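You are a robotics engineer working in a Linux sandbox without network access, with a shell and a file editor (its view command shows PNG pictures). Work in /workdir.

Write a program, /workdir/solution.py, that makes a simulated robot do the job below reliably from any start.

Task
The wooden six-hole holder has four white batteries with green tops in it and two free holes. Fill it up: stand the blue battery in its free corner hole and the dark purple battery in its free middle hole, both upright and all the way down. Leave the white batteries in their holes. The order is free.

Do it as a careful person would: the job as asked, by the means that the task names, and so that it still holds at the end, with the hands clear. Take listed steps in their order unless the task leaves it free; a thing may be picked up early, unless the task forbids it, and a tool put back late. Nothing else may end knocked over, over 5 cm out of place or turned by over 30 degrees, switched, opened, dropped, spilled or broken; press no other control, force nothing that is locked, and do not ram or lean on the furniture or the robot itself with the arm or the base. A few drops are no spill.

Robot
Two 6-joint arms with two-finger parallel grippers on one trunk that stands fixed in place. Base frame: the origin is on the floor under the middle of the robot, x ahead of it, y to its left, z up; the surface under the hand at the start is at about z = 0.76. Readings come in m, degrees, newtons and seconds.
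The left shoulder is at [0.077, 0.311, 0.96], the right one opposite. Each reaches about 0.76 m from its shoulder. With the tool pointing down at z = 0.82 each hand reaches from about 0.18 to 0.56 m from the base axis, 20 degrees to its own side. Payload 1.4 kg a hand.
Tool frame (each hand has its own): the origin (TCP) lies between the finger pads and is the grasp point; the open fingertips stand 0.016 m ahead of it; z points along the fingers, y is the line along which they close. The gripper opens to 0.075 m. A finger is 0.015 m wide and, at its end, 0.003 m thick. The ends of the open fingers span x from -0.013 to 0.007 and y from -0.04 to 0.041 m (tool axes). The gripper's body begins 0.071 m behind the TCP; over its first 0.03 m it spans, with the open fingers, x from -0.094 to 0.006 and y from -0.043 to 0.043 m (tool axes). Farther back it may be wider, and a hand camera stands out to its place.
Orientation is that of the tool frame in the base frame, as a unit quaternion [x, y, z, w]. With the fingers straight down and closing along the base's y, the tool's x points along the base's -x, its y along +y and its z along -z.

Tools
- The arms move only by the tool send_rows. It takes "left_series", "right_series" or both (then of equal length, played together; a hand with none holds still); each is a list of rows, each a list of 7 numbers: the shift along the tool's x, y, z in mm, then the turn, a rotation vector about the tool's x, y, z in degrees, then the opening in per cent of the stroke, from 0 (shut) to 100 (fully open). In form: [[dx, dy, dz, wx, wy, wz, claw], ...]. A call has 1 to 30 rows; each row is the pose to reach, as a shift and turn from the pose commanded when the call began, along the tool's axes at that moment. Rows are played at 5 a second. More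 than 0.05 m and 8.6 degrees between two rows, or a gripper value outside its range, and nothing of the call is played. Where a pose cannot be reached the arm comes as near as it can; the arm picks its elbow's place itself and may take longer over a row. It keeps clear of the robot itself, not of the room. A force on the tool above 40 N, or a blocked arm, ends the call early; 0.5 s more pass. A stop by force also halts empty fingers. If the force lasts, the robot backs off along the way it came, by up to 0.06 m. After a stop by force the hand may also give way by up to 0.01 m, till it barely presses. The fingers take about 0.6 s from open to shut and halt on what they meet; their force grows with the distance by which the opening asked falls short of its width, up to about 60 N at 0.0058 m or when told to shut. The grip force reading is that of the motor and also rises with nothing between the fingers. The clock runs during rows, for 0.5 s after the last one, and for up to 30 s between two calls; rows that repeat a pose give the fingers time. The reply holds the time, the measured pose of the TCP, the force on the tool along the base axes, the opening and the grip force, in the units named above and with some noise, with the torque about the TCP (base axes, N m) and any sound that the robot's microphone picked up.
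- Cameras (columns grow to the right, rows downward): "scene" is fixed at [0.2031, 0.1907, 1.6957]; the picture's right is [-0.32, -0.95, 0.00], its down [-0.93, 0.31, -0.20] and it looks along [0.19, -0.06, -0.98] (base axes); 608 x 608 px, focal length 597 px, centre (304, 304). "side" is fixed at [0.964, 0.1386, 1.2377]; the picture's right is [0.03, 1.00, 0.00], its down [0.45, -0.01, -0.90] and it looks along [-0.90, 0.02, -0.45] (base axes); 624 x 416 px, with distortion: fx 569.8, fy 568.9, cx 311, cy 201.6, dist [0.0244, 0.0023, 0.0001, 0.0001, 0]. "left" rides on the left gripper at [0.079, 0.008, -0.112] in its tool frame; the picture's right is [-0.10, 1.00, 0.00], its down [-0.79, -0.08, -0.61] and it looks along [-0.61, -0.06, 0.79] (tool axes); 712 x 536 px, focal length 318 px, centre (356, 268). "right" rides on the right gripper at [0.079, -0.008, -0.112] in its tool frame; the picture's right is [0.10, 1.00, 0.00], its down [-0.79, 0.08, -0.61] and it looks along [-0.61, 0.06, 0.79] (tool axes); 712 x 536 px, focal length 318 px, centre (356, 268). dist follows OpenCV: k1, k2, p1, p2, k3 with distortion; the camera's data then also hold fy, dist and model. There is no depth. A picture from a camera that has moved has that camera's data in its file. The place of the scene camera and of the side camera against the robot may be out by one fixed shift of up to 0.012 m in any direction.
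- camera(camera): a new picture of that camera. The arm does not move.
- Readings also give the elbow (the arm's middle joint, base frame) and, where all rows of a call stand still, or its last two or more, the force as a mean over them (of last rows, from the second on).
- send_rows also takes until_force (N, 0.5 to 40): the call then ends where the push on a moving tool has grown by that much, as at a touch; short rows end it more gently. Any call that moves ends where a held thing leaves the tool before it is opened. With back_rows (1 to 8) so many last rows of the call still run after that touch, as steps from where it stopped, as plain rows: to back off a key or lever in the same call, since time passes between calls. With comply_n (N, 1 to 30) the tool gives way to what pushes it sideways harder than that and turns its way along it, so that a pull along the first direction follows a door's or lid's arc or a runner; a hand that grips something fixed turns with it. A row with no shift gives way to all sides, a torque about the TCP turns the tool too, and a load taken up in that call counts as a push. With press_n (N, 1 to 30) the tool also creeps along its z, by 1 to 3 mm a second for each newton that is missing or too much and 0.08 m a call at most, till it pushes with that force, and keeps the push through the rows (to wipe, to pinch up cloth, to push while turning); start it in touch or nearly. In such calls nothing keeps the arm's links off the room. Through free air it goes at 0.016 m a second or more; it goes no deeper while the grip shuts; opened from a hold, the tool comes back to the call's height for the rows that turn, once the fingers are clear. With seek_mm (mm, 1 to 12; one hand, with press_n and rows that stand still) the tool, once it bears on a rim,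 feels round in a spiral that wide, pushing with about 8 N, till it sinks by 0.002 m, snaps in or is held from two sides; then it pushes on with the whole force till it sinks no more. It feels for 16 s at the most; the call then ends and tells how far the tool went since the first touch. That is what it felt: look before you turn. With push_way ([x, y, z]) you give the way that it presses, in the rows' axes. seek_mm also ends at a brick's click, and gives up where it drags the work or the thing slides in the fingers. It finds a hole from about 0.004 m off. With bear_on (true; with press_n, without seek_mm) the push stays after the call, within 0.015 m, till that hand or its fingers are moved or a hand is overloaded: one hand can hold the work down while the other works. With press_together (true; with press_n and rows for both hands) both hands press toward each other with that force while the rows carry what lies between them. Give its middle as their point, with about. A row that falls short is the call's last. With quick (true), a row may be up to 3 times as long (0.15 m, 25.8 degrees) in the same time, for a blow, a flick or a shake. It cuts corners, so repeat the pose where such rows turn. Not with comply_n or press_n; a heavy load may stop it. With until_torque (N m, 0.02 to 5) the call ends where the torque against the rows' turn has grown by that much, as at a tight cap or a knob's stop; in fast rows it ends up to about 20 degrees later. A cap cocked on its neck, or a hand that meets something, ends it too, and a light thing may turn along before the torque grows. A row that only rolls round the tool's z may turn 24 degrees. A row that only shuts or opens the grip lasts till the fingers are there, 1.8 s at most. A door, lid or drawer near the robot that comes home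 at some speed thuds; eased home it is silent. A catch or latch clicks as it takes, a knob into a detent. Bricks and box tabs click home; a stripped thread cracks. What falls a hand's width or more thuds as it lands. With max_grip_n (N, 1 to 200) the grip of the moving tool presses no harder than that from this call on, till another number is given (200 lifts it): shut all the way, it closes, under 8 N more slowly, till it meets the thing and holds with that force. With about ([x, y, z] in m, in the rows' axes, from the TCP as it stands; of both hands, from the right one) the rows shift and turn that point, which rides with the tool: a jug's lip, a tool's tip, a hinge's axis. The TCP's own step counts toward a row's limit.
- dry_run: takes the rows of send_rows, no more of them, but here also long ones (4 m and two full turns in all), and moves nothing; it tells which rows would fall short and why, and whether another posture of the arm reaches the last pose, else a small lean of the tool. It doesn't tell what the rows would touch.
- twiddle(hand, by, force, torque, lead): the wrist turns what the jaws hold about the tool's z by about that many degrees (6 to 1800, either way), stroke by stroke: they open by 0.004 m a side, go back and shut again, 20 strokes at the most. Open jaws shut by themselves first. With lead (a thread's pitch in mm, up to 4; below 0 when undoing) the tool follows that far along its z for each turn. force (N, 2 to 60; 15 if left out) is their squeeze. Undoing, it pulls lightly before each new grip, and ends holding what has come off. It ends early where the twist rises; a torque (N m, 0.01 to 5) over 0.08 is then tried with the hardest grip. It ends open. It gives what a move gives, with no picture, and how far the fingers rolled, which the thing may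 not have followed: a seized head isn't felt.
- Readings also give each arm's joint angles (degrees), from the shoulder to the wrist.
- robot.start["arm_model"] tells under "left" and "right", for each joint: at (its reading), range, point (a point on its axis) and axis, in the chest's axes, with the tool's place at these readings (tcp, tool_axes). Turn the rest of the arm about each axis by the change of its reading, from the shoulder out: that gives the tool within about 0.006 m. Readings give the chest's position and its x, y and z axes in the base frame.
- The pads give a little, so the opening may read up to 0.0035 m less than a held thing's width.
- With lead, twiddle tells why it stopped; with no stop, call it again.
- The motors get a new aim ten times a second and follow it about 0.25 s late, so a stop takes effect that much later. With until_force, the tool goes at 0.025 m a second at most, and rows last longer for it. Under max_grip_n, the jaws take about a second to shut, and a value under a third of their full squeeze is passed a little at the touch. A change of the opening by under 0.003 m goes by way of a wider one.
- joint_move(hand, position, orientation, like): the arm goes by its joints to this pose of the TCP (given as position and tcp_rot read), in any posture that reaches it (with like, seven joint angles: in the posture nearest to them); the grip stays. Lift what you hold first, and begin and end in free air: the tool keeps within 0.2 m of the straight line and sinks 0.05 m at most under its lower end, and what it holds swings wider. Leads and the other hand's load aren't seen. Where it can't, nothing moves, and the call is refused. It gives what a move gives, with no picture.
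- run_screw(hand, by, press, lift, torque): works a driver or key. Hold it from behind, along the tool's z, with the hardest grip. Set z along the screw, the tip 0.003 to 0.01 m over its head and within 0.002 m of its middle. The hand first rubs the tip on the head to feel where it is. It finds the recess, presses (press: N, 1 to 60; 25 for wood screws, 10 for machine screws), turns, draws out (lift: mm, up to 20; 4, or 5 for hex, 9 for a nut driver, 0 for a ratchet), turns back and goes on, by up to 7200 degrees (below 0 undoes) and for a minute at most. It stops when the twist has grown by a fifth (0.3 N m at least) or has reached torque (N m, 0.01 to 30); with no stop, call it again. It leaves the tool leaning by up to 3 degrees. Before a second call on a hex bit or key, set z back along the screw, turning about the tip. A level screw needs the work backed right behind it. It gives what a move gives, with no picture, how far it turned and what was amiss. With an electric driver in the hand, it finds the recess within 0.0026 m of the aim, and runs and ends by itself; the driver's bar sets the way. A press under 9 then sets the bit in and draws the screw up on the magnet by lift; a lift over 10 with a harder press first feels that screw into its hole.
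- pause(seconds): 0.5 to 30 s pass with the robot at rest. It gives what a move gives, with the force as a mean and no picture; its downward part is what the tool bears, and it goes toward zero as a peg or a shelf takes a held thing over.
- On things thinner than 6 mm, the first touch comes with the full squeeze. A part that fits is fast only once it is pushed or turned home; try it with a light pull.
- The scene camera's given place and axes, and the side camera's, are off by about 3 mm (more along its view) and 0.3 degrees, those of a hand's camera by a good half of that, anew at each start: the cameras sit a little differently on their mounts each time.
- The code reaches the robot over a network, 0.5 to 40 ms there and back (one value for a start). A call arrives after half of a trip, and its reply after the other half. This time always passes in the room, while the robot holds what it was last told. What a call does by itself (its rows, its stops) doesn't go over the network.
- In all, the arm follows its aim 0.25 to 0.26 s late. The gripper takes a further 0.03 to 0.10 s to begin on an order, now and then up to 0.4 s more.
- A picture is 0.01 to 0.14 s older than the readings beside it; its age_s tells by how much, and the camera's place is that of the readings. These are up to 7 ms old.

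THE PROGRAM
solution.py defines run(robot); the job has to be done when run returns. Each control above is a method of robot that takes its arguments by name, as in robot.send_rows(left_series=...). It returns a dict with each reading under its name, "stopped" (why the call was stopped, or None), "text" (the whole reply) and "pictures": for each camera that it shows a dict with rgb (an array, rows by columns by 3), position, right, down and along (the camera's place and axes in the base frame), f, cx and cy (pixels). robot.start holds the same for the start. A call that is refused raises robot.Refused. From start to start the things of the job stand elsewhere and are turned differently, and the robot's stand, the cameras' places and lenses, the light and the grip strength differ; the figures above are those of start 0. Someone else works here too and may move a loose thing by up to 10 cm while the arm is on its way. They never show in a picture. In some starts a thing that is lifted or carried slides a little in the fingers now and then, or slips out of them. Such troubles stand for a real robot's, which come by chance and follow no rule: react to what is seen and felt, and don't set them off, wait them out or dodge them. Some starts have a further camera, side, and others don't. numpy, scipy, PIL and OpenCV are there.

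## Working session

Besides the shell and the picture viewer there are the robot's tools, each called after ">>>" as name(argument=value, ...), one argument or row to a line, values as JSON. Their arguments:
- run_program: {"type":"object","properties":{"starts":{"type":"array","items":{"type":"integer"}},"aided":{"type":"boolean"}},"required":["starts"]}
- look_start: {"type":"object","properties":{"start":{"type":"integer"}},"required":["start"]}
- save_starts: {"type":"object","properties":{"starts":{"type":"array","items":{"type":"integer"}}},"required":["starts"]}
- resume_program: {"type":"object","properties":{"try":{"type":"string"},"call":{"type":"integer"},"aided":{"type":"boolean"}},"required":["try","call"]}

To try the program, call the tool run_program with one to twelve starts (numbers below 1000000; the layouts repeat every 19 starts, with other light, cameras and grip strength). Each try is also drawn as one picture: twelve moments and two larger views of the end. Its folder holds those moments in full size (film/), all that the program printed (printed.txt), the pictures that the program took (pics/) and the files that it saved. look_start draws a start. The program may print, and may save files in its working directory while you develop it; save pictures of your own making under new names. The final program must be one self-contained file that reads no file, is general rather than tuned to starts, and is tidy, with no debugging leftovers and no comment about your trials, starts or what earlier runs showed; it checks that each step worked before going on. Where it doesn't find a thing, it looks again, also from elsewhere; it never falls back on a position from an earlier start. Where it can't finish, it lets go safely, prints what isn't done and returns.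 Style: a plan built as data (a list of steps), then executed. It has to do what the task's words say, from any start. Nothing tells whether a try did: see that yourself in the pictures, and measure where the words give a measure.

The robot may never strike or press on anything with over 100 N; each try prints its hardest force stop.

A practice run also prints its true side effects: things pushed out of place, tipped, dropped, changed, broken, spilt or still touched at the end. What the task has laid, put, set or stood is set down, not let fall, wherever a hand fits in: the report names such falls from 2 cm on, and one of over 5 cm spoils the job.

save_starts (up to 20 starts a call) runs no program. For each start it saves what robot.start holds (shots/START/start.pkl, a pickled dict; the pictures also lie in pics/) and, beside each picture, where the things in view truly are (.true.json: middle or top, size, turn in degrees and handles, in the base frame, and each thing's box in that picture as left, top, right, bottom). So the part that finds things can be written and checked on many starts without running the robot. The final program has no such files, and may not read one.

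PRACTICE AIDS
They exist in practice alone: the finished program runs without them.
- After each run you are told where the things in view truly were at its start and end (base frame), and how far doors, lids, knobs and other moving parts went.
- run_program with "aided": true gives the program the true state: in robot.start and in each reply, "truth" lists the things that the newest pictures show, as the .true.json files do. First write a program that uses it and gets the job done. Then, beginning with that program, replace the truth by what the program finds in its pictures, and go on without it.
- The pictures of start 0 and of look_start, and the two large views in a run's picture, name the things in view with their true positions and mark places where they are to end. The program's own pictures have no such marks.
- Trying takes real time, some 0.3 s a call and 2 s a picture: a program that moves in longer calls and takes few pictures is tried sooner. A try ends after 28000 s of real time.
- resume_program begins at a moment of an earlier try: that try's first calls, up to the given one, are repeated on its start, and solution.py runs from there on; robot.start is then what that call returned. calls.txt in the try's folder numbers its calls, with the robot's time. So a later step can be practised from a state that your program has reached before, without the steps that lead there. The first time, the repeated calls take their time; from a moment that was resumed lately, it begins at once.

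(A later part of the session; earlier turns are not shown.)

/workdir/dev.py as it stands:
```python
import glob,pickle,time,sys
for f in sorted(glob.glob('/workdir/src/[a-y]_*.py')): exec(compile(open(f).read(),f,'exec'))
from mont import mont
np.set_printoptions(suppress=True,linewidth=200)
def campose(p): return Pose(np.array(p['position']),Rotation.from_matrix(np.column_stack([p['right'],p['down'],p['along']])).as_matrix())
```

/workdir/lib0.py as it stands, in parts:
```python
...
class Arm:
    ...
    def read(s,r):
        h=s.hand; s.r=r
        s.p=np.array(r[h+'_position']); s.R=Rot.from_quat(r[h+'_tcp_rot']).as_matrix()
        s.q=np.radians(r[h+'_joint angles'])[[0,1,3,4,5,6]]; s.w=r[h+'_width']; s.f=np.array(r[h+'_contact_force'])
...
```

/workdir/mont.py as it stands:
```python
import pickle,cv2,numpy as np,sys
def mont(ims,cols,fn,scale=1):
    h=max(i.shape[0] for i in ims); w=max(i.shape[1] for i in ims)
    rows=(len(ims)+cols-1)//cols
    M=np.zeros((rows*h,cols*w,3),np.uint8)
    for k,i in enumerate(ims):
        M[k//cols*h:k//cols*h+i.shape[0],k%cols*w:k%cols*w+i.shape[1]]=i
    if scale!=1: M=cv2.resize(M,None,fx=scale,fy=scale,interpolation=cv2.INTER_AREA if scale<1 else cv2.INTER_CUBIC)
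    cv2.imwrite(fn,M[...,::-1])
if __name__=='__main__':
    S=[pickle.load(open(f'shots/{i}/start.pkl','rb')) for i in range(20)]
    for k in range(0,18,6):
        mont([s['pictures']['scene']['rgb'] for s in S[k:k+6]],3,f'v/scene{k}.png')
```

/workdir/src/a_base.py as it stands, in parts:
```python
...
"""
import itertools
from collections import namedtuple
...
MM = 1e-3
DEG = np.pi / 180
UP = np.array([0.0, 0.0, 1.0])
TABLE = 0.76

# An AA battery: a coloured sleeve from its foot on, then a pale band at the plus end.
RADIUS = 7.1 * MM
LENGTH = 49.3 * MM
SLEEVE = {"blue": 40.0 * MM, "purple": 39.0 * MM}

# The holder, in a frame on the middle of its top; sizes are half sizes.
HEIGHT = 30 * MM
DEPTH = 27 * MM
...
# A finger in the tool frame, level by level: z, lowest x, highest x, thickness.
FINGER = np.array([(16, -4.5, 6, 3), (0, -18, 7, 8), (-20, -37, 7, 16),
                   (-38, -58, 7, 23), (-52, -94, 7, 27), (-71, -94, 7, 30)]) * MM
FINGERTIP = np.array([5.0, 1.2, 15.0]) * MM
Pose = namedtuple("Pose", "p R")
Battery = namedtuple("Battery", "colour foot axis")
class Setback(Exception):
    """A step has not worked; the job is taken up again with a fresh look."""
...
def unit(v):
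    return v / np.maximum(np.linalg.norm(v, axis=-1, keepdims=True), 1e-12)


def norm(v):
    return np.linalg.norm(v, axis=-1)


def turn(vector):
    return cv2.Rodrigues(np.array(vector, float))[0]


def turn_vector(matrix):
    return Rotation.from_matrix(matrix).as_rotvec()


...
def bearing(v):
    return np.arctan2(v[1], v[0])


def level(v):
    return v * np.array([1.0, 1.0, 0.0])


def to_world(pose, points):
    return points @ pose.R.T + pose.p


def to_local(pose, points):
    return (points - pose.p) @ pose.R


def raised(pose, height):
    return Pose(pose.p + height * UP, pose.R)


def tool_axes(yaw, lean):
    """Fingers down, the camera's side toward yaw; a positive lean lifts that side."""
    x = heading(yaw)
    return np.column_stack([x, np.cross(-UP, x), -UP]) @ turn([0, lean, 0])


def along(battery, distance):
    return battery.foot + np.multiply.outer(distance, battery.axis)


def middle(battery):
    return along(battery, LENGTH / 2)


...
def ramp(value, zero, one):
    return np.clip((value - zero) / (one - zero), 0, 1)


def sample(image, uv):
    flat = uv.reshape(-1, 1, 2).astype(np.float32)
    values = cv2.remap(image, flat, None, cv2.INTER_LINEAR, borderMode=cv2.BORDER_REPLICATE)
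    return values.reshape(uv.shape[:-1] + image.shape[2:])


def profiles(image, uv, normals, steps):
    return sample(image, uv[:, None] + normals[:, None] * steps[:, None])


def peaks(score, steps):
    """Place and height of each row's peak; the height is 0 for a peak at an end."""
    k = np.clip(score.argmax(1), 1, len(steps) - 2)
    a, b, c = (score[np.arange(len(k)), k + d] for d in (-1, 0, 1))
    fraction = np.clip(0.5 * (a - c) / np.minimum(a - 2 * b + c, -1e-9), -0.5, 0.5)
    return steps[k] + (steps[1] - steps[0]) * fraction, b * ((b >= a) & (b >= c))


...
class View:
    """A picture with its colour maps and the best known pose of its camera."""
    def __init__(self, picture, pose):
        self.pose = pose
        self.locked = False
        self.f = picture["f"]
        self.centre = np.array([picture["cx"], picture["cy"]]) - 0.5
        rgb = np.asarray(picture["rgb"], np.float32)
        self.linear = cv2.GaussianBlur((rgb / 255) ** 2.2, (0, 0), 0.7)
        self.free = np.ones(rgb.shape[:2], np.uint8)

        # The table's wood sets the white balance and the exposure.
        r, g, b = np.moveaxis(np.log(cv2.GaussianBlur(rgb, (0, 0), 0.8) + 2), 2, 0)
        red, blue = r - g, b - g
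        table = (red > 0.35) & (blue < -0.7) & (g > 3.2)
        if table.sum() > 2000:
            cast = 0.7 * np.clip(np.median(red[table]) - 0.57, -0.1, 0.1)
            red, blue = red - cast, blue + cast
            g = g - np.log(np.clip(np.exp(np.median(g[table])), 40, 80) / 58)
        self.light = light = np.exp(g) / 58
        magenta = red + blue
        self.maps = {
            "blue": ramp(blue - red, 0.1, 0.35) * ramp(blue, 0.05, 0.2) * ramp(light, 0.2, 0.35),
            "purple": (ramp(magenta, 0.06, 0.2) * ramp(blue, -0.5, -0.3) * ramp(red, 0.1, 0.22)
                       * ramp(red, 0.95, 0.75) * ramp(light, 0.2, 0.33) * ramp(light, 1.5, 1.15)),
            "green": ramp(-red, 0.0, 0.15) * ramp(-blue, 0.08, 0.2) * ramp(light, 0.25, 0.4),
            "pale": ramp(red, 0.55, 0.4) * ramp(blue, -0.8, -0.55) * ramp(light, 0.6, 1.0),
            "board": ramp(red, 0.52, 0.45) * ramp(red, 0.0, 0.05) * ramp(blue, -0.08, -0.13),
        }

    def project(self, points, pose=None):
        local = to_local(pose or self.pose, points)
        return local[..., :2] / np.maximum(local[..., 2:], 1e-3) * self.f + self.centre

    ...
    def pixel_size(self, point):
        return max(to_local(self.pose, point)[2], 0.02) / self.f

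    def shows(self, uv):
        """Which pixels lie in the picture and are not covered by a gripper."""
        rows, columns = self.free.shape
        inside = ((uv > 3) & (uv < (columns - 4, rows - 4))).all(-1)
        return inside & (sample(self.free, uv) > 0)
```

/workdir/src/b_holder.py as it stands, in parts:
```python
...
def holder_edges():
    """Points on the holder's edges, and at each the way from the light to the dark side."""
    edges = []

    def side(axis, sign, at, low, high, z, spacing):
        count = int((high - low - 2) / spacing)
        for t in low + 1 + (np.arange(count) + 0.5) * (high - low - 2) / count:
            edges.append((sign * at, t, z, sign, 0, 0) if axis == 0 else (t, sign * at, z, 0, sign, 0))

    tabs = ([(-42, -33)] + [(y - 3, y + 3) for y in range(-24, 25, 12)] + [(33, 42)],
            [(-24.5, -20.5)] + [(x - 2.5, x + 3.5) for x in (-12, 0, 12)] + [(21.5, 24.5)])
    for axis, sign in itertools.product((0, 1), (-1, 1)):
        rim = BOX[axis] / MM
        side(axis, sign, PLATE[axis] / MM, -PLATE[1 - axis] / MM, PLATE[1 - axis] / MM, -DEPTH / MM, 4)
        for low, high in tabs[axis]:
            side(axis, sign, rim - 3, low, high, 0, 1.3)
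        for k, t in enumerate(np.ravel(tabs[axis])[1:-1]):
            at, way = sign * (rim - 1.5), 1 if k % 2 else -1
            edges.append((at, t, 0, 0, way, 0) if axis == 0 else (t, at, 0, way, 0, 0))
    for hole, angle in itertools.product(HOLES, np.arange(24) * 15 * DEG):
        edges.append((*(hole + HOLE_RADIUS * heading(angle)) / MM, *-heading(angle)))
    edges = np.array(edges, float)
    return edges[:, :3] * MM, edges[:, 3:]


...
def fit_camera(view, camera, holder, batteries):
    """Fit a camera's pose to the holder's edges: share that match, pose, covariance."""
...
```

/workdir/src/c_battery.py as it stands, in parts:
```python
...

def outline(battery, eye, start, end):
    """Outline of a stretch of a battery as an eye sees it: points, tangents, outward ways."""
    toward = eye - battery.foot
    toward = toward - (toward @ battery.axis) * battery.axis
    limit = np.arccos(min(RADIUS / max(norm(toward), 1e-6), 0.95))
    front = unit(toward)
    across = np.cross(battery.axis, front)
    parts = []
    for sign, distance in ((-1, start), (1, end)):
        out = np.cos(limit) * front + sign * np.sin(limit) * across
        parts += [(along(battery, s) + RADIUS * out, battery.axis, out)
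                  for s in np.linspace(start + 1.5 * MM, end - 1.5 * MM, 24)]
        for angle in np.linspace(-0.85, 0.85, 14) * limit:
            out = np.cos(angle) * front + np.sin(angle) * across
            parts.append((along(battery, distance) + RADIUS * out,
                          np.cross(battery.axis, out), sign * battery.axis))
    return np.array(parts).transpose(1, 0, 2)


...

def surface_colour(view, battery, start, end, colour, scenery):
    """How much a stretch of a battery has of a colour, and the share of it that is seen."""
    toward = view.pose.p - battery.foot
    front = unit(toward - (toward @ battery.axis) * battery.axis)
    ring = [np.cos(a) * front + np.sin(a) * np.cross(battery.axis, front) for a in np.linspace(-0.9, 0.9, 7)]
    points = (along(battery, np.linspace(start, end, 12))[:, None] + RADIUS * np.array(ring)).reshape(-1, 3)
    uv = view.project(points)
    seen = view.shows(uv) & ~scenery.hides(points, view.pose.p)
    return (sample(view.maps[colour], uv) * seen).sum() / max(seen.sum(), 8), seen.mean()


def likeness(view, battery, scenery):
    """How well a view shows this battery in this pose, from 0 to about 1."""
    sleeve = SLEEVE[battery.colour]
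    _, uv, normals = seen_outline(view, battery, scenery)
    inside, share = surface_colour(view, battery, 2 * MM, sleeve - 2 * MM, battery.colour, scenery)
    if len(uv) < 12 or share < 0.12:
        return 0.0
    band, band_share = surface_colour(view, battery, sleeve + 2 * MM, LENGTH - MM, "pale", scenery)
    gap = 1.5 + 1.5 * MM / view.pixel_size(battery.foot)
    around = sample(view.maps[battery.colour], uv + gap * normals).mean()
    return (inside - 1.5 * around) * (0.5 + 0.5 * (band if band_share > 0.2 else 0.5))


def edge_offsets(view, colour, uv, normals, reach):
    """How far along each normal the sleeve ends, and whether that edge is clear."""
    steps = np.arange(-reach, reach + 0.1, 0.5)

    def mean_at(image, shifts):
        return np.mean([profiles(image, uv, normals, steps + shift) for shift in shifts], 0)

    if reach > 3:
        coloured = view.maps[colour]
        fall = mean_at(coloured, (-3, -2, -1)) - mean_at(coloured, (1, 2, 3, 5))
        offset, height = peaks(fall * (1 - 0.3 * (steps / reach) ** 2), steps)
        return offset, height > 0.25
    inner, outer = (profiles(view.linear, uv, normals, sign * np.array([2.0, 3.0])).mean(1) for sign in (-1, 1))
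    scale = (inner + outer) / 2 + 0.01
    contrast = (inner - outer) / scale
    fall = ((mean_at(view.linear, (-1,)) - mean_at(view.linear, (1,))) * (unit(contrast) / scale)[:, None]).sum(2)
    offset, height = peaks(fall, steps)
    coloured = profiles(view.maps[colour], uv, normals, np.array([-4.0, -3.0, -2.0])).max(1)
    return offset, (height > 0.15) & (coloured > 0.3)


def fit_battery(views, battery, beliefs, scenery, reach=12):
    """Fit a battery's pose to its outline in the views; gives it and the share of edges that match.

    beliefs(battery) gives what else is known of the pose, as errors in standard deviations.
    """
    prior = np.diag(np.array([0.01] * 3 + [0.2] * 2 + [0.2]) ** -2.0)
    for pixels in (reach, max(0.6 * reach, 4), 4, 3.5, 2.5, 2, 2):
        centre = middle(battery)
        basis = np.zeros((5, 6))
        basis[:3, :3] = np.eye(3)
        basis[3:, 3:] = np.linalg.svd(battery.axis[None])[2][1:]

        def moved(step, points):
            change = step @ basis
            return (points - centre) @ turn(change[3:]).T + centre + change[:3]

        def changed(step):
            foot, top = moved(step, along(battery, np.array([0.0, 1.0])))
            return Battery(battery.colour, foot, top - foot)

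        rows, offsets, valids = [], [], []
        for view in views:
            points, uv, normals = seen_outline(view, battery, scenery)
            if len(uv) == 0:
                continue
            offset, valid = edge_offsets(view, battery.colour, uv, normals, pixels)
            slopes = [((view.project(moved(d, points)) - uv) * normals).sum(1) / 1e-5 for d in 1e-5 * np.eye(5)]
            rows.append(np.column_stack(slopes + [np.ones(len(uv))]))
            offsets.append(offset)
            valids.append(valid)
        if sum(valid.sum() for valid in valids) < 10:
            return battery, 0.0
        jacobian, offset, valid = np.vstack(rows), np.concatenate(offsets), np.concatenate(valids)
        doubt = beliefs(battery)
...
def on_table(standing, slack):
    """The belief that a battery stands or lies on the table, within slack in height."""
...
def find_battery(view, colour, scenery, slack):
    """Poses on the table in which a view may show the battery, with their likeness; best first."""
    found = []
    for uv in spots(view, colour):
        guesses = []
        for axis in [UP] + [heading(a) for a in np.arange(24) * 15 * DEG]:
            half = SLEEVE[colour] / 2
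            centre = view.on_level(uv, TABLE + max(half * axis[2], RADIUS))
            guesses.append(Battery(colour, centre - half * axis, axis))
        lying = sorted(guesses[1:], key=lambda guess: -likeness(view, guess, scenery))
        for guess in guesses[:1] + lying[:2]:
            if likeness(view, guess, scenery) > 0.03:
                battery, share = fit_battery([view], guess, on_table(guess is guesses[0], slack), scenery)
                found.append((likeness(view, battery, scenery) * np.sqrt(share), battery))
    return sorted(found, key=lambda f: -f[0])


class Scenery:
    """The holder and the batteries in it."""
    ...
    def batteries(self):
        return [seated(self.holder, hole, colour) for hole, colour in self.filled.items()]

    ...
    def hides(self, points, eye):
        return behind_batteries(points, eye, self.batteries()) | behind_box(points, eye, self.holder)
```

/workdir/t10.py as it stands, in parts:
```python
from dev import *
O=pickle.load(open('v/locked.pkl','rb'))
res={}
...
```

View /workdir/v/a.png

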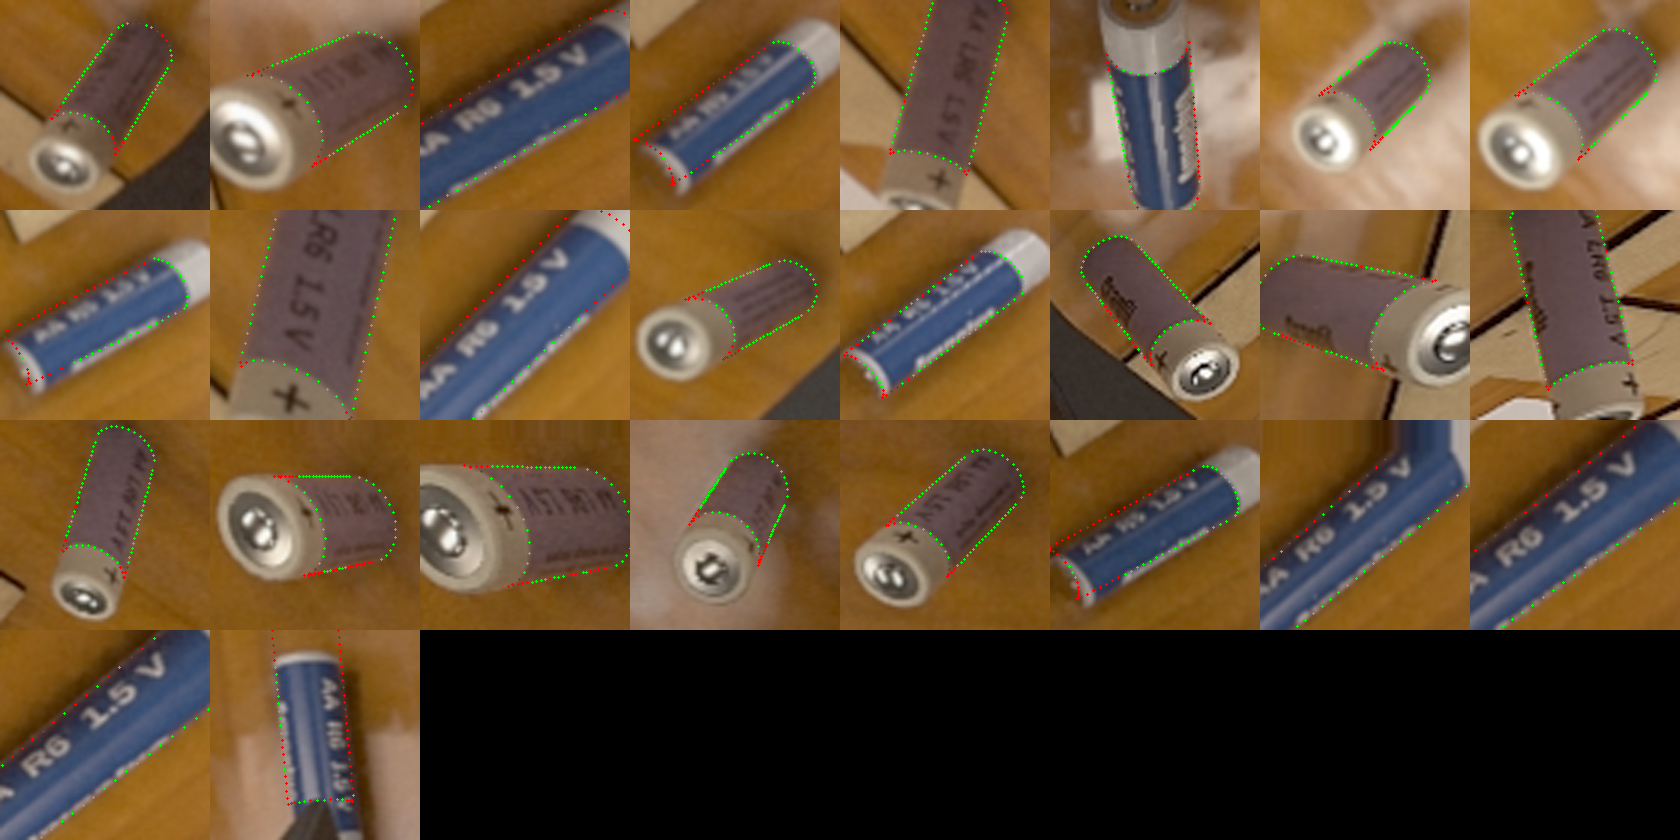

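```bash
cd /workdir; python3 - <<'E'
import re
p='src/b_holder.py'; s=open(p).read()
s=s.replace("[(-24.5, -20.5)] + [(x - 2.5, x + 3.5) for x in (-12, 0, 12)] + [(21.5, 24.5)])","[(-24.5, -21)] + [(x - 3, x + 3) for x in (-12, 0, 12)] + [(21, 24.5)])")
open(p,'w').write(s)
p='src/c_battery.py'; s=open(p).read()
a=s.index('def outline'); b=s.index('def surface_colour')
s=s[:a]+'''SIDE, FOOT, SEAM, BAND = range(4)


def outline(battery, eye):
    """A battery's outline as an eye sees it: points, tangents, outward ways and parts."""
    height = (eye - battery.foot) @ battery.axis
    toward = eye - along(battery, height)
    limit = np.arccos(min(RADIUS / max(norm(toward), 1e-6), 0.95))
    front = unit(toward)
    across = np.cross(battery.axis, front)
    sleeve = SLEEVE[battery.colour]
    pieces = []

    def line(angle, start, end, count, part):
        out = np.cos(angle) * front + np.sin(angle) * across
        pieces.append((along(battery, np.linspace(start, end, count)) + RADIUS * out, battery.axis, out, part))

    def arc(distance, sign, far, part):
        angles = np.linspace(-0.8, 0.8, 14)[:, None] * limit + np.pi * far
        out = np.cos(angles) * front + np.sin(angles) * across
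        pieces.append((along(battery, distance) + RADIUS * out, np.cross(battery.axis, out),
                       sign * battery.axis, part))

    for angle in (-limit, limit):
        line(angle, 1.5 * MM, sleeve - 2.5 * MM, 24, SIDE)
        line(angle, sleeve + 2 * MM, LENGTH - MM, 5, BAND)
    arc(0, -1, height < 0, FOOT)
    arc(sleeve, 1, False, SEAM)
    arc(LENGTH, 1, height > LENGTH, BAND)
    columns = [np.vstack([np.broadcast_to(piece[k], piece[0].shape) for piece in pieces]) for k in range(3)]
    return (*columns, np.concatenate([np.full(len(piece[0]), piece[3]) for piece in pieces]))


def seen_outline(view, battery, scenery):
    """The points of the outline that a view shows, with their pixels, normals and parts."""
    points, tangents, ways, parts = outline(battery, view.pose.p)
    uv = view.project(points)
    normals = unit(view.project(points + 1e-4 * tangents) - uv)[:, ::-1] * (1, -1)
    normals *= np.sign(((view.project(points + 1e-4 * ways) - uv) * normals).sum(1))[:, None]
    seen = view.shows(uv) & ~scenery.hides(points, view.pose.p)
    return points[seen], uv[seen], normals[seen], parts[seen]


'''+s[b:]
s=s.replace('''    _, uv, normals = seen_outline(view, battery, scenery)
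    inside,''','''    _, uv, normals, _ = seen_outline(view, battery, scenery)
    inside,''').replace("inside - 1.5 * around","inside - 2 * around")
a=s.index('def edge_offsets'); b=s.index('def fit_battery')
s=s[:a]+'''def edge_offsets(view, colour, uv, normals, parts, reach):
    """How far along each normal the battery's outline lies, and whether that edge is clear."""
    steps = np.arange(-reach, reach + 0.1, 0.5)

    def mean_at(image, shifts):
        return np.mean([profiles(image, uv, normals, steps + shift) for shift in shifts], 0)

    coloured = view.maps[colour]
    if reach > 5:
        fall = mean_at(coloured, (-3, -2, -1)) - mean_at(coloured, (1, 2, 3, 5))
        offset, height = peaks(fall * (1 - 0.3 * (steps / reach) ** 2), steps)
        return offset, (height > 0.25) & (parts != BAND)

    inward = -np.arange(2.0, 7.0)
    pixels, is_sleeve = profiles(view.linear, uv, normals, inward), profiles(coloured, uv, normals, inward) > 0.5
    if is_sleeve.sum() < 5:
        return np.zeros(len(uv)), np.zeros(len(uv), bool)
    inner = np.where((parts == BAND)[:, None], pixels[:, 0], np.percentile(pixels[is_sleeve], 40, axis=0))
    outer = profiles(view.linear, uv, normals, reach + np.array([0.5, 1.5])).mean(1)

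    # Weigh the colour channels so that shading, shadows and white lettering count little.
    spread = np.eye(3) * (0.035 * (inner + outer).mean(1) + 0.002)[:, None, None] ** 2
    for change in (0.3 * inner, 0.1 * outer, np.broadcast_to(LETTERING[colour] * view.white, inner.shape)):
        spread = spread + change[:, :, None] * change[:, None]
    weights = np.linalg.solve(spread, (inner - outer)[..., None])[..., 0]
    contrast = (weights * (inner - outer)).sum(1) + 1e-9
    fall = ((mean_at(view.linear, (-1,)) - mean_at(view.linear, (1,))) * weights[:, None]).sum(2)
    offset, height = peaks(fall / contrast[:, None], steps)
    is_band = sample(view.maps["pale"], uv - 2 * normals) > 0.5
    return offset, (height > 0.25) & (contrast > 3) & np.where(parts == BAND, is_band, is_sleeve.any(1))


'''+s[b:]
s=s.replace("(reach, max(0.6 * reach, 4), 4, 3.5, 2.5, 2, 2)","(reach, max(0.6 * reach, 6), 6, 4, 3, 2.5, 2, 2)")
s=s.replace("points, uv, normals = seen_outline","points, uv, normals, parts = seen_outline").replace("battery.colour, uv, normals, pixels)","battery.colour, uv, normals, parts, pixels)")
open(p,'w').write(s)
p='src/a_base.py'; s=open(p).read()
s=s.replace('''
# The holder, in''','''LETTERING = {"blue": 0.1, "purple": 0.01}

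# The holder, in''',1)
s=s.replace('''        if table.sum() > 2000:
''','''        cast = 0.0
        if table.sum() > 2000:
''').replace('''        self.light = light = np.exp(g) / 58
        magenta = red + blue
''','''        self.white = np.exp(2.2 * np.array([0.07 + cast, 0, -0.06 - cast]))
        light = np.exp(g) / 58
        magenta = red + blue
        bluish = ramp(blue - red, 0.05, 0.3) * ramp(blue, 0.04, 0.17) * ramp(light, 0.2, 0.35)
''').replace('''ramp(blue - red, 0.1, 0.35) * ramp(blue, 0.05, 0.2) * ramp(light, 0.2, 0.35),''','''cv2.morphologyEx(bluish, cv2.MORPH_CLOSE, np.ones((7, 7))),''')
open(p,'w').write(s)
E
cat > t12.py <<'E'
from dev import *
O=pickle.load(open('v/locked.pkl','rb'))
res={};err={}
for l in O:
    v=View(l['pic'],l['cpose']); S=Scenery(Pose(l['H'],np.eye(3)),(2,3,4,5))
    sh,v.pose,_=fit_camera(v,v.pose,S.holder,S.batteries())
    v.free[215:,:285]=0; v.free[215:,430:]=0; v.free[370:]=0
    for col,key,ax in (('purple','P',UP),('blue','B',np.array([0,1.,0]))):
        T=Battery(col,l[key]-.025*ax,ax)
        if likeness(v,T,S)<.3 or v.pixel_size(T.foot)>1e-3: continue
        P,uv,n,parts=seen_outline(v,T,S)
        if len(P)<70: continue
        b,share=fit_battery([v],T._replace(foot=T.foot+np.random.randn(3)*.002),on_table(col=='purple',.3*MM),S)
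        err.setdefault((col,l['run']),[]).append(np.r_[(middle(b)-l[key])/MM,(b.axis-ax)[0]/DEG,share])
        P,uv,n,parts=seen_outline(v,b,S); off,ok=edge_offsets(v,col,uv,n,parts,2.5)
        ka=((v.project(P+1e-4*b.axis)-uv)*n).sum(1)*10; rad=unit(P-along(b,(P-b.foot)@b.axis)); kr=((v.project(P+1e-4*rad)-uv)*n).sum(1)*10
        for p,o,a,r in zip(parts[ok],off[ok],ka[ok],kr[ok]):
            if abs(a)>.3: res.setdefault((col,int(p),'ax'),[]).append(o/a)
            elif abs(a)<.01: res.setdefault((col,int(p),'rad'),[]).append(o/r)
for k in sorted(res): print(k,len(res[k]),np.percentile(res[k],[16,50,84]).round(2))
for k in sorted(err): print(k,len(err[k]),np.mean(err[k],0).round(2),np.std(err[k],0).round(2))
E
python3 t12.py
```

```text
('blue', 0, 'rad') 616 [-0.47 -0.15  0.02]
('blue', 1, 'ax') 56 [0.22 0.41 0.75]
('blue', 2, 'ax') 194 [-0.23  0.92  2.28]
('blue', 3, 'ax') 205 [-0.87 -0.2   0.08]
('blue', 3, 'rad') 147 [-0.69 -0.24  0.04]
('purple', 0, 'rad') 1280 [-0.42 -0.22 -0.05]
('purple', 1, 'ax') 363 [-0.51  0.04  0.75]
('purple', 2, 'ax') 278 [-0.11  0.14  0.94]
('purple', 3, 'ax') 273 [-2.09 -1.21 -0.5 ]
('purple', 3, 'rad') 238 [-0.73 -0.36 -0.04]
('blue', '003_start0') 4 [-0.64 -1.46  0.08 -0.29  0.45] [0.19 1.42 0.02 0.14 0.04]
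('blue', '004_start1') 6 [-0.41 -1.91  0.08 -0.34  0.49] [0.24 1.57 0.02 0.32 0.09]
('blue', '004_start13') 6 [-0.41 -1.87  0.09 -0.49  0.48] [0.23 1.79 0.01 0.46 0.11]
('blue', '004_start4') 6 [-0.35 -1.8   0.08 -0.31  0.57] [0.17 1.75 0.02 0.47 0.14]
('purple', '003_start0') 7 [-0.34 -0.27 -0.39 -0.01  0.75] [0.65 0.17 0.02 0.01 0.07]
('purple', '004_start1') 10 [ 0.3  -0.32 -0.37  0.01  0.68] [0.26 0.46 0.01 0.02 0.13]
('purple', '004_start13') 7 [ 0.08 -0.31 -0.37  0.01  0.67] [0.2  0.35 0.   0.01 0.15]
('purple', '004_start4') 8 [ 0.24 -0.23 -0.36  0.01  0.76] [0.45 0.65 0.04 0.02 0.06]
```

```bash
cd /workdir; cat > t13.py <<'E'
from dev import *
O=pickle.load(open('v/locked.pkl','rb'))
ims=[]
for col,key,ax in (('blue','B',np.array([0,1.,0])),('purple','P',UP)):
  n=0
  for l in O:
    if l['run'] not in('004_start4','004_start13'): continue
    v=View(l['pic'],l['cpose']); S=Scenery(Pose(l['H'],np.eye(3)),(2,3,4,5))
    sh,v.pose,_=fit_camera(v,v.pose,S.holder,S.batteries())
    T=Battery(col,l[key]-.025*ax,ax)
    if likeness(v,T,S)<.6 or v.pixel_size(T.foot)>.8e-3: continue
    t=v.pose.p-middle(T); ang=np.degrees(np.arccos(unit(t)@ax))
    if col=='purple' and ang<42: continue
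    f=unit(t-(t@ax)*ax); a,s=np.mgrid[-1.4:1.4:.028,-5:55:1/6]
    X=along(T,s*MM)+.007*(np.cos(a)[...,None]*f+np.sin(a)[...,None]*np.cross(ax,f))
    im=(255*(sample(l['pic']['rgb'],v.project(X[::2]))/255)**.7).astype(np.uint8).repeat(2,0)
    for k in range(0,51,10): cv2.line(im,((k+5)*6,40),((k+5)*6,60),(255,255,0),1)
    cv2.putText(im,'%d'%ang,(120,20),0,.6,(0,255,0),1); ims.append(im); n+=1
    if n==12: break
mont(ims,4,'v/a.png')
E
python3 t13.py
```

```text
(no output)
```

View /workdir/v/a.png

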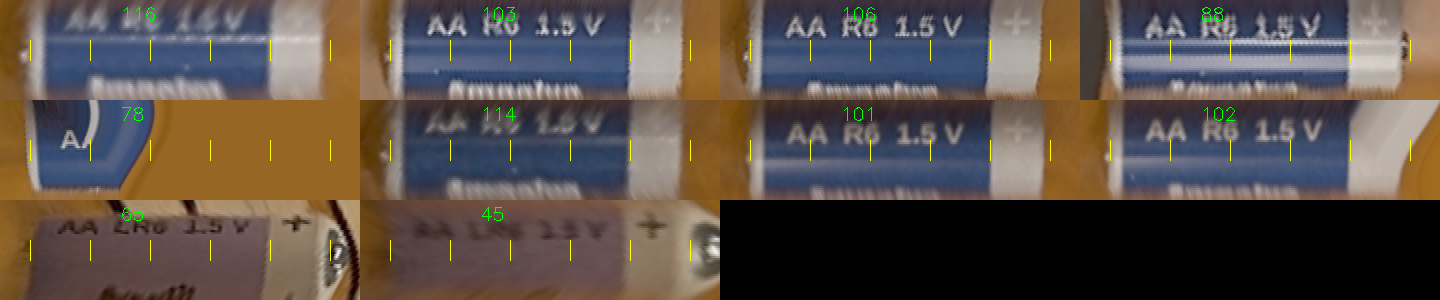

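```bash
cd /workdir; python3 - <<'E'
p='src/a_base.py'; s=open(p).read()
s=s.replace("RADIUS = 7.1 * MM\nLENGTH = 49.3","RADIUS = 7.0 * MM\nLENGTH = 48.5").replace('{"blue": 40.0 * MM, "purple": 39.0 * MM}','{"blue": (2.0 * MM, 40.0 * MM), "purple": (0.0, 39.3 * MM)}')
open(p,'w').write(s)
p='src/c_battery.py'; s=open(p).read()
s=s.replace("SIDE, FOOT, SEAM, BAND = range(4)","# Parts of an outline: sleeve against background, sleeve against band, band against background.\nSIDE, SEAM, BAND = range(3)")
s=s.replace('''    sleeve = SLEEVE[battery.colour]
    pieces''','''    low, high = SLEEVE[battery.colour]
    pieces''').replace('''        line(angle, 1.5 * MM, sleeve - 2.5 * MM, 24, SIDE)
        line(angle, sleeve + 2 * MM, LENGTH - MM, 5, BAND)
    arc(0, -1, height < 0, FOOT)
    arc(sleeve, 1, False, SEAM)
''','''        line(angle, low + MM, high - 2.5 * MM, 24, SIDE)
        line(angle, high + 2 * MM, LENGTH - MM, 5, BAND)
    arc(0, -1, height < 0, BAND if low else SIDE)
    if low:
        arc(low, -1, False, SEAM)
    arc(high, 1, False, SEAM)
''').replace('''    sleeve = SLEEVE[battery.colour]
    _, uv''','''    low, high = SLEEVE[battery.colour]
    _, uv''').replace("2 * MM, sleeve - 2 * MM, battery.colour","low + 2 * MM, high - 2 * MM, battery.colour").replace("sleeve + 2 * MM, LENGTH - MM, \"pale\"","high + 2 * MM, LENGTH - MM, \"pale\"")
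s=s.replace("half = SLEEVE[colour] / 2","half = np.mean(SLEEVE[colour])")
a=s.index("    inner = np.where((parts == BAND)"); b=s.index("    weights = np.linalg.solve")
s=s[:a]+'''    nearby = profiles(view.linear, uv, normals, np.arange(-3.0, 4.0))
    lightest = nearby[np.arange(len(uv)), nearby[..., 2].argmax(1)]
    inner = np.where((parts == BAND)[:, None], nearby[:, 1:3].mean(1), np.percentile(pixels[is_sleeve], 40, axis=0))
    outer = profiles(view.linear, uv, normals, reach + np.array([0.5, 1.5])).mean(1)
    outer = np.where((parts == SEAM)[:, None], lightest, outer)

    # Weigh the colour channels so that shading, shadows and white lettering count little.
    spread = np.eye(3) * (0.035 * (inner + outer).mean(1) + 0.002)[:, None, None] ** 2
    for change in (0.3 * inner * (parts != SEAM)[:, None], 0.1 * outer * (parts != SEAM)[:, None],
                   np.outer(parts == SIDE, LETTERING[colour] * view.white)):
        spread = spread + change[:, :, None] * change[:, None]
'''+s[b:]
s=s.replace('sample(view.maps["pale"], uv - 2 * normals) > 0.5','sample(view.maps["pale"], uv + (offset[:, None] - 1.5) * normals) > 0.5')
open(p,'w').write(s)
E
sed -i 's/(middle(b)-l\[key\])/(middle(b)-middle(T))/' t12.py; python3 t12.py
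```

```text
('blue', 0, 'rad') 755 [-0.41 -0.13  0.04]
('blue', 1, 'ax') 447 [-0.21  0.02  0.31]
('blue', 2, 'ax') 334 [-1.05 -0.29  0.35]
('blue', 2, 'rad') 186 [-0.64 -0.32 -0.11]
('purple', 0, 'ax') 362 [-0.33  0.16  0.6 ]
('purple', 0, 'rad') 1294 [-0.34 -0.13  0.03]
('purple', 1, 'ax') 284 [-0.16  0.08  0.3 ]
('purple', 2, 'ax') 325 [-0.89 -0.41 -0.11]
('purple', 2, 'rad') 227 [-0.66 -0.25  0.1 ]
('blue', '003_start0') 4 [-0.44 -0.47 -0.06  0.26  0.62] [0.2  0.39 0.03 0.32 0.08]
('blue', '004_start1') 7 [-0.23 -0.11 -0.02 -0.04  0.62] [0.21 0.3  0.02 0.54 0.09]
('blue', '004_start13') 7 [-0.14 -0.23 -0.03  0.18  0.6 ] [0.2  0.18 0.03 0.47 0.07]
('blue', '004_start4') 6 [-0.22 -0.2  -0.04 -0.01  0.69] [0.15 0.12 0.02 0.42 0.15]
('purple', '003_start0') 7 [-0.01 -0.4  -0.02  0.01  0.82] [0.28 0.19 0.03 0.02 0.04]
('purple', '004_start1') 10 [-0.01 -0.31 -0.03 -0.01  0.76] [0.22 0.26 0.02 0.02 0.14]
('purple', '004_start13') 7 [-0.18 -0.32 -0.05 -0.01  0.78] [0.09 0.22 0.04 0.01 0.11]
('purple', '004_start4') 8 [ 0.08 -0.2  -0.03 -0.    0.81] [0.37 0.44 0.03 0.01 0.04]
```

```bash
cd /workdir; python3 - <<'E'
p='src/a_base.py'; s=open(p).read()
s=s.replace('''[(16, -4.5, 6, 3), (0, -18, 7, 8), (-20, -37, 7, 16),
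                   (-38, -58, 7, 23), (-52, -94, 7, 27), (-71, -94, 7, 30)]) * MM''','''[(16, -4.5, 6, 3), (0, -18, 7, 6.5), (-20, -37, 7, 13),
                   (-38, -58, 7, 20), (-52, -94, 7, 23), (-71, -94, 7, 25)]) * MM
STROKE = 75 * MM''')
open(p,'w').write(s)
E
cat > src/d_arm.py <<'E'
# ---------------------------------------------------------------- the arms

def finger_slice(z, opening, sign, spacing=1.0):
    """Points on the inner and the outer face of a finger at one level."""
    low, high, thickness = (np.interp(-z, -FINGER[:, 0], FINGER[:, k]) for k in (1, 2, 3))
    return [(x, sign * (opening / 2 + y), z)
            for x in np.linspace(low, high, 2 + int((high - low) / spacing)) for y in (0, thickness)]


@functools.lru_cache(maxsize=None)
def gripper_points(opening):
    """Points on the fingers, the body, the wrist and the camera, in the tool frame."""
    points = []
    for z, sign in itertools.product(np.array([16, 12, 8, 4, 0, -5, -10, -17, -25, -33, -42, -52, -71]) * MM, (-1, 1)):
        points += finger_slice(z, opening, sign, 5 * MM - 0.1 * z)
    points += itertools.product(np.linspace(-0.094, 0.006, 5), (-0.045, 0, 0.045), (-0.071, -0.1))
    ball = unit(np.array([d for d in itertools.product((-1, 0, 1), repeat=3) if any(d)], float))
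    return np.vstack([points, (0.086, 0, -0.121) + ball * (0.018, 0.026, 0.018), (-0.044, 0, -0.165) + 0.065 * ball])


def cover_gripper(view, tool, opening, margin):
    """Mark the pixels of a view that a gripper covers, with a margin in pixels."""
    solids = [finger_slice(upper, opening, sign) + finger_slice(lower, opening, sign)
              for upper, lower in zip(FINGER[:-1, 0], FINGER[1:, 0]) for sign in (-1, 1)]
    solids.append(list(itertools.product((-0.094, 0.006), (-0.045, 0.045), (-0.06, -0.13))))
    for solid in solids:
        points = to_world(tool, np.array(solid))
        if to_local(view.pose, points)[:, 2].min() > 0.02:
            hull = cv2.convexHull(np.rint(view.project(points)).astype(np.int32))
            cv2.fillConvexPoly(view.free, hull, 0)
            cv2.polylines(view.free, [hull], True, 0, 2 * margin)


def mount_error(picture, mount, opening):
    """How far a hand camera sits off its given place, told by the fingertips; None if unclear."""
    view = View(picture, mount)
    rows, values = [], []
    for sign in (-1, 1):
        tip = (FINGERTIP + (0, opening / 2, 0)) * (1, sign, 1)
        grid = view.project(tip) + np.dstack(np.meshgrid(np.arange(-16, 16, 0.25), np.arange(-14, 22, 0.25)))
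        red = sample(view.linear[..., 0], grid)
        dark, lit = np.percentile(red, 4), np.percentile(red[:40], 20)
        _, labels = cv2.connectedComponents((red < (dark + lit) / 2).astype(np.uint8))
        finger = grid[(labels == labels[-1, red[-1].argmin()]) & (labels > 0)]
        if lit < 3 * dark or len(finger) == 0:
            return None
        end = finger[finger[:, 1] < finger[:, 1].min() + 5]
        if np.ptp(end[:, 0]) > 11 or end[:, 1].min() < grid[4, 0, 1]:
            return None
        ray = view.ray(end.mean(0))
        rows.append(np.eye(3) - np.outer(ray, ray))
        values.append(rows[-1] @ (tip - mount.p))
    error, rest = np.linalg.lstsq(np.vstack(rows), np.concatenate(values), rcond=None)[:2]
    return error if norm(error) < 9 * MM and rest[0] < MM ** 2 else None


def given_pose(picture):
    axes = np.column_stack([picture["right"], picture["down"], picture["along"]])
    return Pose(np.array(picture["position"], float), Rotation.from_matrix(axes).as_matrix())


class Chain:
    """The kinematics of one arm."""

    def __init__(self, start, hand):
        model = {key: np.array(value, float) for key, value in start["arm_model"][hand].items()}
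        chest = Pose(np.array(start["chest position"]), np.array(start["chest axes"]).T)
        self.used = norm(model["axis"]) > 0.5
        self.zero = model["at"][self.used] * DEG
        self.low, self.high = model["range"][self.used].T * DEG
        self.points = to_world(chest, model["point"][self.used])
        self.axes = unit(model["axis"][self.used] @ chest.R.T)
        self.tool = Pose(to_world(chest, model["tcp"]),
                         Rotation.from_matrix(chest.R @ model["tool_axes"].T).as_matrix())

    def forward(self, angles):
        """The tool's pose, its Jacobian and the joints' places."""
        shift, R = np.zeros(3), np.eye(3)
        points, axes = np.zeros((2, len(angles), 3))
        for k, angle in enumerate(angles - self.zero):
            points[k], axes[k] = R @ self.points[k] + shift, R @ self.axes[k]
            R = R @ turn(angle * self.axes[k])
            shift = points[k] - R @ self.points[k]
        tool = Pose(R @ self.tool.p + shift, R @ self.tool.R)
        return tool, np.vstack([np.cross(axes, tool.p - points).T, axes.T]), points

    def inverse(self, pose):
        """Joint angles that reach a pose, or None."""
        angles = self.zero.copy()
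        outward = [bearing(p - self.points[0]) for p in (pose.p, self.tool.p)]
        angles[0] += (outward[0] - outward[1]) * self.axes[0, 2]
        across = self.forward(angles)[0].R[:, 1]
        angles[-1] += (bearing(pose.R[:, 1]) - bearing(across)) * self.axes[-1, 2]
        angles[-1] = (angles[-1] + np.pi) % (2 * np.pi) - np.pi
        for _ in range(20):
            angles = np.clip(angles, self.low, self.high)
            tool, jacobian, _ = self.forward(angles)
            error = np.r_[pose.p - tool.p, turn_vector(pose.R @ tool.R.T)]
            if norm(error) < 2e-4:
                return angles
            step = np.linalg.solve(jacobian.T @ jacobian + 1e-5 * np.eye(6), jacobian.T @ error)
            angles = angles + step * min(1, 0.5 / abs(step).max())
        return None

    def strain(self, angles):
        """A cost that grows near the joints' limits and with a stretched elbow."""
        if angles is None:
            return np.inf
        room = np.minimum(angles - self.low, self.high - angles)
        if room.min() < 2.5 * DEG or room[2] < 18 * DEG:
            return np.inf
        return 2 * (ramp(room, 15 * DEG, 0) ** 2).sum() + 4 * ramp(room[2], 80 * DEG, 0) ** 2 + 0.1 * angles[-1] ** 2


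Sighting = namedtuple("Sighting", "angles read basis camera covariance")


class Arm:
    """One arm. Its poses are true ones: the readings, corrected by its sightings of the holder."""

    JOINT_ERRORS = np.array([1.5, 2.2, 3.0, 4.0, 2.2, 1.5]) * DEG
    FRAME_ERRORS = np.array([15 * MM, 15 * MM, 4 * MM, 0, 0, 2 * DEG])
    POSTURE_ERRORS = np.repeat([5 * MM, 0.9 * DEG], 3)
    PLAY = np.repeat([0.8 * MM, 0.2 * DEG], 3)

    def __init__(self, robot, hand):
        self.robot, self.hand = robot, hand
        self.chain = Chain(robot.start, hand)
        self.sightings, self.gains = [], None
        self.mount_errors = []
        self.opening = STROKE
        self.held = None
        self.note(robot.start)
        picture = robot.start["pictures"].get(hand) or robot.camera(camera=hand)["pictures"][hand]
        camera = given_pose(picture)
        self.mount = self.given_mount = Pose(to_local(self.read, camera.p), self.read.R.T @ camera.R)
        self.calibrate(picture)

    def note(self, reply):
        self.read = Pose(np.array(reply[self.hand + "_position"]),
                         Rotation.from_quat(reply[self.hand + "_tcp_rot"]).as_matrix())
        self.angles = np.array(reply[self.hand + "_joint angles"])[self.chain.used] * DEG
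        self.width = reply[self.hand + "_width"]
        self.force = np.array(reply[self.hand + "_contact_force"])

    def calibrate(self, picture):
        error = mount_error(picture, self.given_mount, self.width) if self.width > 0.9 * STROKE else None
        if error is not None:
            self.mount_errors.append(error)
            self.mount = Pose(self.given_mount.p + np.median(self.mount_errors, 0), self.given_mount.R)

    def error_basis(self, angles):
        """How the unknown offsets of the joints and of the holder's frame move the tool."""
        tool, jacobian, _ = self.chain.forward(angles)
        return np.hstack([jacobian * self.JOINT_ERRORS, lever(tool.p - WORKPLACE) * self.FRAME_ERRORS])

    def covariance_with(self, angles, basis, moment):
        """Covariance of the reading error at some posture and moment with that at each sighting."""
        apart = norm(np.array([s.angles for s in self.sightings]) - angles)[:, None, None] / 0.35
        age = abs(np.arange(len(self.sightings)) - moment)[:, None, None]
        return np.hstack(basis @ np.array([s.basis.T for s in self.sightings])
                         + (1 + apart) * np.exp(-apart) * np.diag(self.POSTURE_ERRORS ** 2)
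                         + np.exp(-age / 3) * np.diag(self.PLAY ** 2))

    def learn(self, camera, covariance):
        """Take in a measured camera pose; the reading error is a Gaussian process over postures."""
        self.sightings.append(Sighting(self.angles, self.read, self.error_basis(self.angles), camera, covariance))
        del self.sightings[:-80]
        matrix = np.vstack([self.covariance_with(s.angles, s.basis, k) for k, s in enumerate(self.sightings)])
        errors = []
        for k, sighting in enumerate(self.sightings):
            tool = self.tool_for(sighting.camera)
            errors += [tool.p - sighting.read.p, turn_vector(tool.R @ sighting.read.R.T)]
            carry = lever(tool.p - sighting.camera.p)
            matrix[6 * k:6 * k + 6, 6 * k:6 * k + 6] += carry @ sighting.covariance @ carry.T
        self.gains = np.linalg.solve(matrix, np.concatenate(errors))

    def error_at(self, angles):
        if not self.sightings:
            return np.zeros(6)
        return self.covariance_with(angles, self.error_basis(angles), len(self.sightings) - 1) @ self.gains

    def doubt(self):
        """How far off this hand may believe things to be, in its present posture."""
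        apart = min((norm(s.angles - self.angles) for s in self.sightings), default=None)
        return 0.07 if apart is None else min(0.008 + 0.06 * apart, 0.04)

    @property
    def pose(self):
        error = self.error_at(self.angles)
        return Pose(self.read.p + error[:3], turn(error[3:]) @ self.read.R)

    def camera_for(self, tool):
        return Pose(to_world(tool, self.mount.p), tool.R @ self.mount.R)

    def tool_for(self, camera):
        R = camera.R @ self.mount.R.T
        return Pose(camera.p - R @ self.mount.p, R)

    def aim_for(self, pose):
        """The reading at which the tool truly has a pose, and the joint angles (None if out of reach)."""
        angles = self.angles
        for _ in range(2):
            error = self.error_at(angles)
            aim = Pose(pose.p - error[:3], turn(-error[3:]) @ pose.R)
            angles = self.chain.inverse(aim)
            if angles is None:
                break
        return aim, angles

    def strain(self, pose):
        return self.chain.strain(self.aim_for(pose)[1])

    def bulk(self, pose):
        """Points on the gripper and around the arm's links for a tool pose."""
        angles = self.aim_for(pose)[1]
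        joints = self.chain.forward(self.angles if angles is None else angles)[2]
        links = np.linspace(joints[1:4], joints[2:5], 7).reshape(-1, 1, 3)
        links = links + 0.04 * np.vstack([np.eye(3), -np.eye(3)])
        return np.vstack([to_world(pose, gripper_points(0.4 * STROKE)[::2]), links.reshape(-1, 3)])

    def battery(self):
        """Where the held battery is."""
        pose = self.pose
        return Battery(self.held.colour, to_world(pose, self.held.foot), pose.R @ self.held.axis)

    def play(self, aims, **options):
        """Go through these readings, one to a row; gives why the arm stopped early, or None."""
        for first in range(0, len(aims), 30):
            rows = [[*map(float, to_local(self.read, aim.p) / MM),
                     *map(float, turn_vector(self.read.R.T @ aim.R) / DEG), 100 * self.opening / STROKE]
                    for aim in aims[first:first + 30]]
            reply = self.robot.send_rows(**{self.hand + "_series": rows}, **options)
            self.note(reply)
            if reply["stopped"]:
                return reply["stopped"]
        return None

    def set_opening(self, opening, **options):
        self.opening = opening
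        self.play([self.read] * 2, **options)

    def move(self, pose, pace=15 * MM, **options):
        """Go straight to a pose, by at most pace to a row."""
        return self.play(between(self.read, self.aim_for(pose)[0], pace), **options)

    def settle(self, pose, tolerance, tries=5):
        """Work off what the soft joints have left undone."""
        for _ in range(tries):
            if norm((pose.p - self.pose.p) * (1, 1, 0.5)) < tolerance:
                break
            self.move(pose)

    def route(self, goal, floor):
        """Poses up, across and down to a goal; on the way across nothing hangs below floor."""
        start, angles = self.pose, self.aim_for(goal)[1]
        if angles is None:
            raise Setback(f"the {self.hand} hand cannot reach its goal")
        points = gripper_points(self.opening)
        if self.held is not None:
            points = np.vstack([points, along(self.held, np.array([0, LENGTH]))])
        count = 2 + int(max(norm(goal.p - start.p) / 0.08, norm(angles - self.angles) / (20 * DEG)))
        poses = []
        for k, t in enumerate(np.linspace(0, 1, count)):
            midway = self.angles + t * (angles - self.angles)
            R = turn(self.error_at(midway)[3:]) @ self.chain.forward(midway)[0].R
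            pose = Pose(start.p + t * (goal.p - start.p), goal.R if k == count - 1 else R)
            poses.append(raised(pose, max(0, floor - to_world(pose, points)[:, 2].min())))
        return poses + [goal]

    def follow(self, poses, pace):
        aims = [self.read] + [self.aim_for(pose)[0] for pose in poses]
        legs = [(a, b) for a, b in zip(aims, aims[1:]) if norm(a.p - b.p) + norm(turn_vector(a.R.T @ b.R)) > 2 * MM]
        stopped = self.play([aim for a, b in legs for aim in between(a, b, pace)] + aims[-1:])
        if stopped:
            raise Setback(f"the {self.hand} arm stopped: {stopped}")


E
python3 - <<'E'
p='/workdir/src/a_base.py'; s=open(p).read()
s=s.replace("import itertools","import functools\nimport itertools").replace("TABLE = 0.76\n","TABLE = 0.76\nWORKPLACE = np.array([0.37, 0.0, TABLE])  # the middle of what both hands reach\n")
s=s.replace("    return Rotation.from_matrix(matrix).as_rotvec()","    return cv2.Rodrigues(matrix)[0].ravel()")
s=s.replace('''def tool_axes(''','''def between(start, goal, pace):
    """Poses on the straight way to a goal, at most pace and 7 degrees apart."""
    shift, swing = goal.p - start.p, turn_vector(goal.R @ start.R.T)
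    count = 1 + int(max(norm(shift) / pace, norm(swing) / (7 * DEG)))
    return [Pose(start.p + t * shift, turn(t * swing) @ start.R) for t in np.arange(1, count + 1) / count]


def lever(offset):
    """Carries a small shift and turn over to a point at this offset."""
    return np.block([[np.eye(3), np.cross(np.eye(3), offset).T], [np.zeros((3, 3)), np.eye(3)]])


def tool_axes(''')
open(p,'w').write(s)
E
cat > t14.py <<'E'
from dev import *
class Rb: pass
for hand in ('left','right'):
    E=[]
    for i in range(20):
        r=Rb(); r.start=pickle.load(open(f'shots/{i}/start.pkl','rb')); a=Arm(r,hand)
        if a.mount_errors: E.append(a.mount_errors[0]@a.mount.R/MM)
    print(hand,len(E),np.mean(E,0).round(2),np.std(E,0).round(2),a.given_mount.p.round(4))
for run in ['004_start1','004_start4','004_start13']:
  r=Rb(); r.start=pickle.load(open(f'shots/{run[9:]}/start.pkl','rb'))
  for hand in ('left','right'):
    a=Arm(r,hand)
    for l in pickle.load(open(f'runs/{run}/log.pkl','rb')):
        if l['cam']==hand: a.calibrate(l['pic'])
    E=np.array(a.mount_errors)@a.mount.R/MM; print(run,hand,len(E),np.mean(E,0).round(2),np.std(E,0).round(2))
t=time.time(); print([y for y in range(0,360,15) if a.chain.inverse(Pose(np.array([.338,-.035,.82]),tool_axes(y*DEG,0))) is not None],time.time()-t)
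print([y for y in range(0,360,15) if a.chain.inverse(Pose(np.array([.338,-.035,.82]),tool_axes(y*DEG,-55*DEG))) is not None])
print([y for y in range(0,360,15) if a.chain.inverse(Pose(np.array([.338,-.035,.82]),tool_axes(y*DEG,35*DEG))) is not None])
E
python3 t14.py
```

```text
left 13 [-0.92 -0.59  2.81] [0.93 1.05 2.13] [ 0.0792  0.0077 -0.1123]
right 20 [-0.14 -0.56  2.68] [1.23 1.26 2.51] [ 0.0794 -0.0071 -0.1121]
004_start1 left 6 [-1.76  0.44  6.14] [0.05 0.21 0.31]
004_start1 right 6 [-2.37  0.05  1.45] [0.03 0.1  0.15]
004_start4 left 3 [ 1.01 -2.34  4.03] [0.05 0.17 0.22]
004_start4 right 7 [-0.53  0.12  0.3 ] [0.04 0.17 0.28]
004_start13 left 7 [2.15 0.04 6.37] [0.1  0.13 0.32]
004_start13 right 6 [0.92 0.94 0.19] [0.02 0.04 0.13]
[105, 120, 135, 150, 165, 180, 195, 210, 225, 240, 255, 270, 285, 300, 315, 330, 345] 0.025498628616333008
[135, 150, 165, 180, 195, 210, 225, 240, 255, 270, 285, 300]
[105, 120, 135, 150, 165, 285, 300, 315, 330, 345]
```

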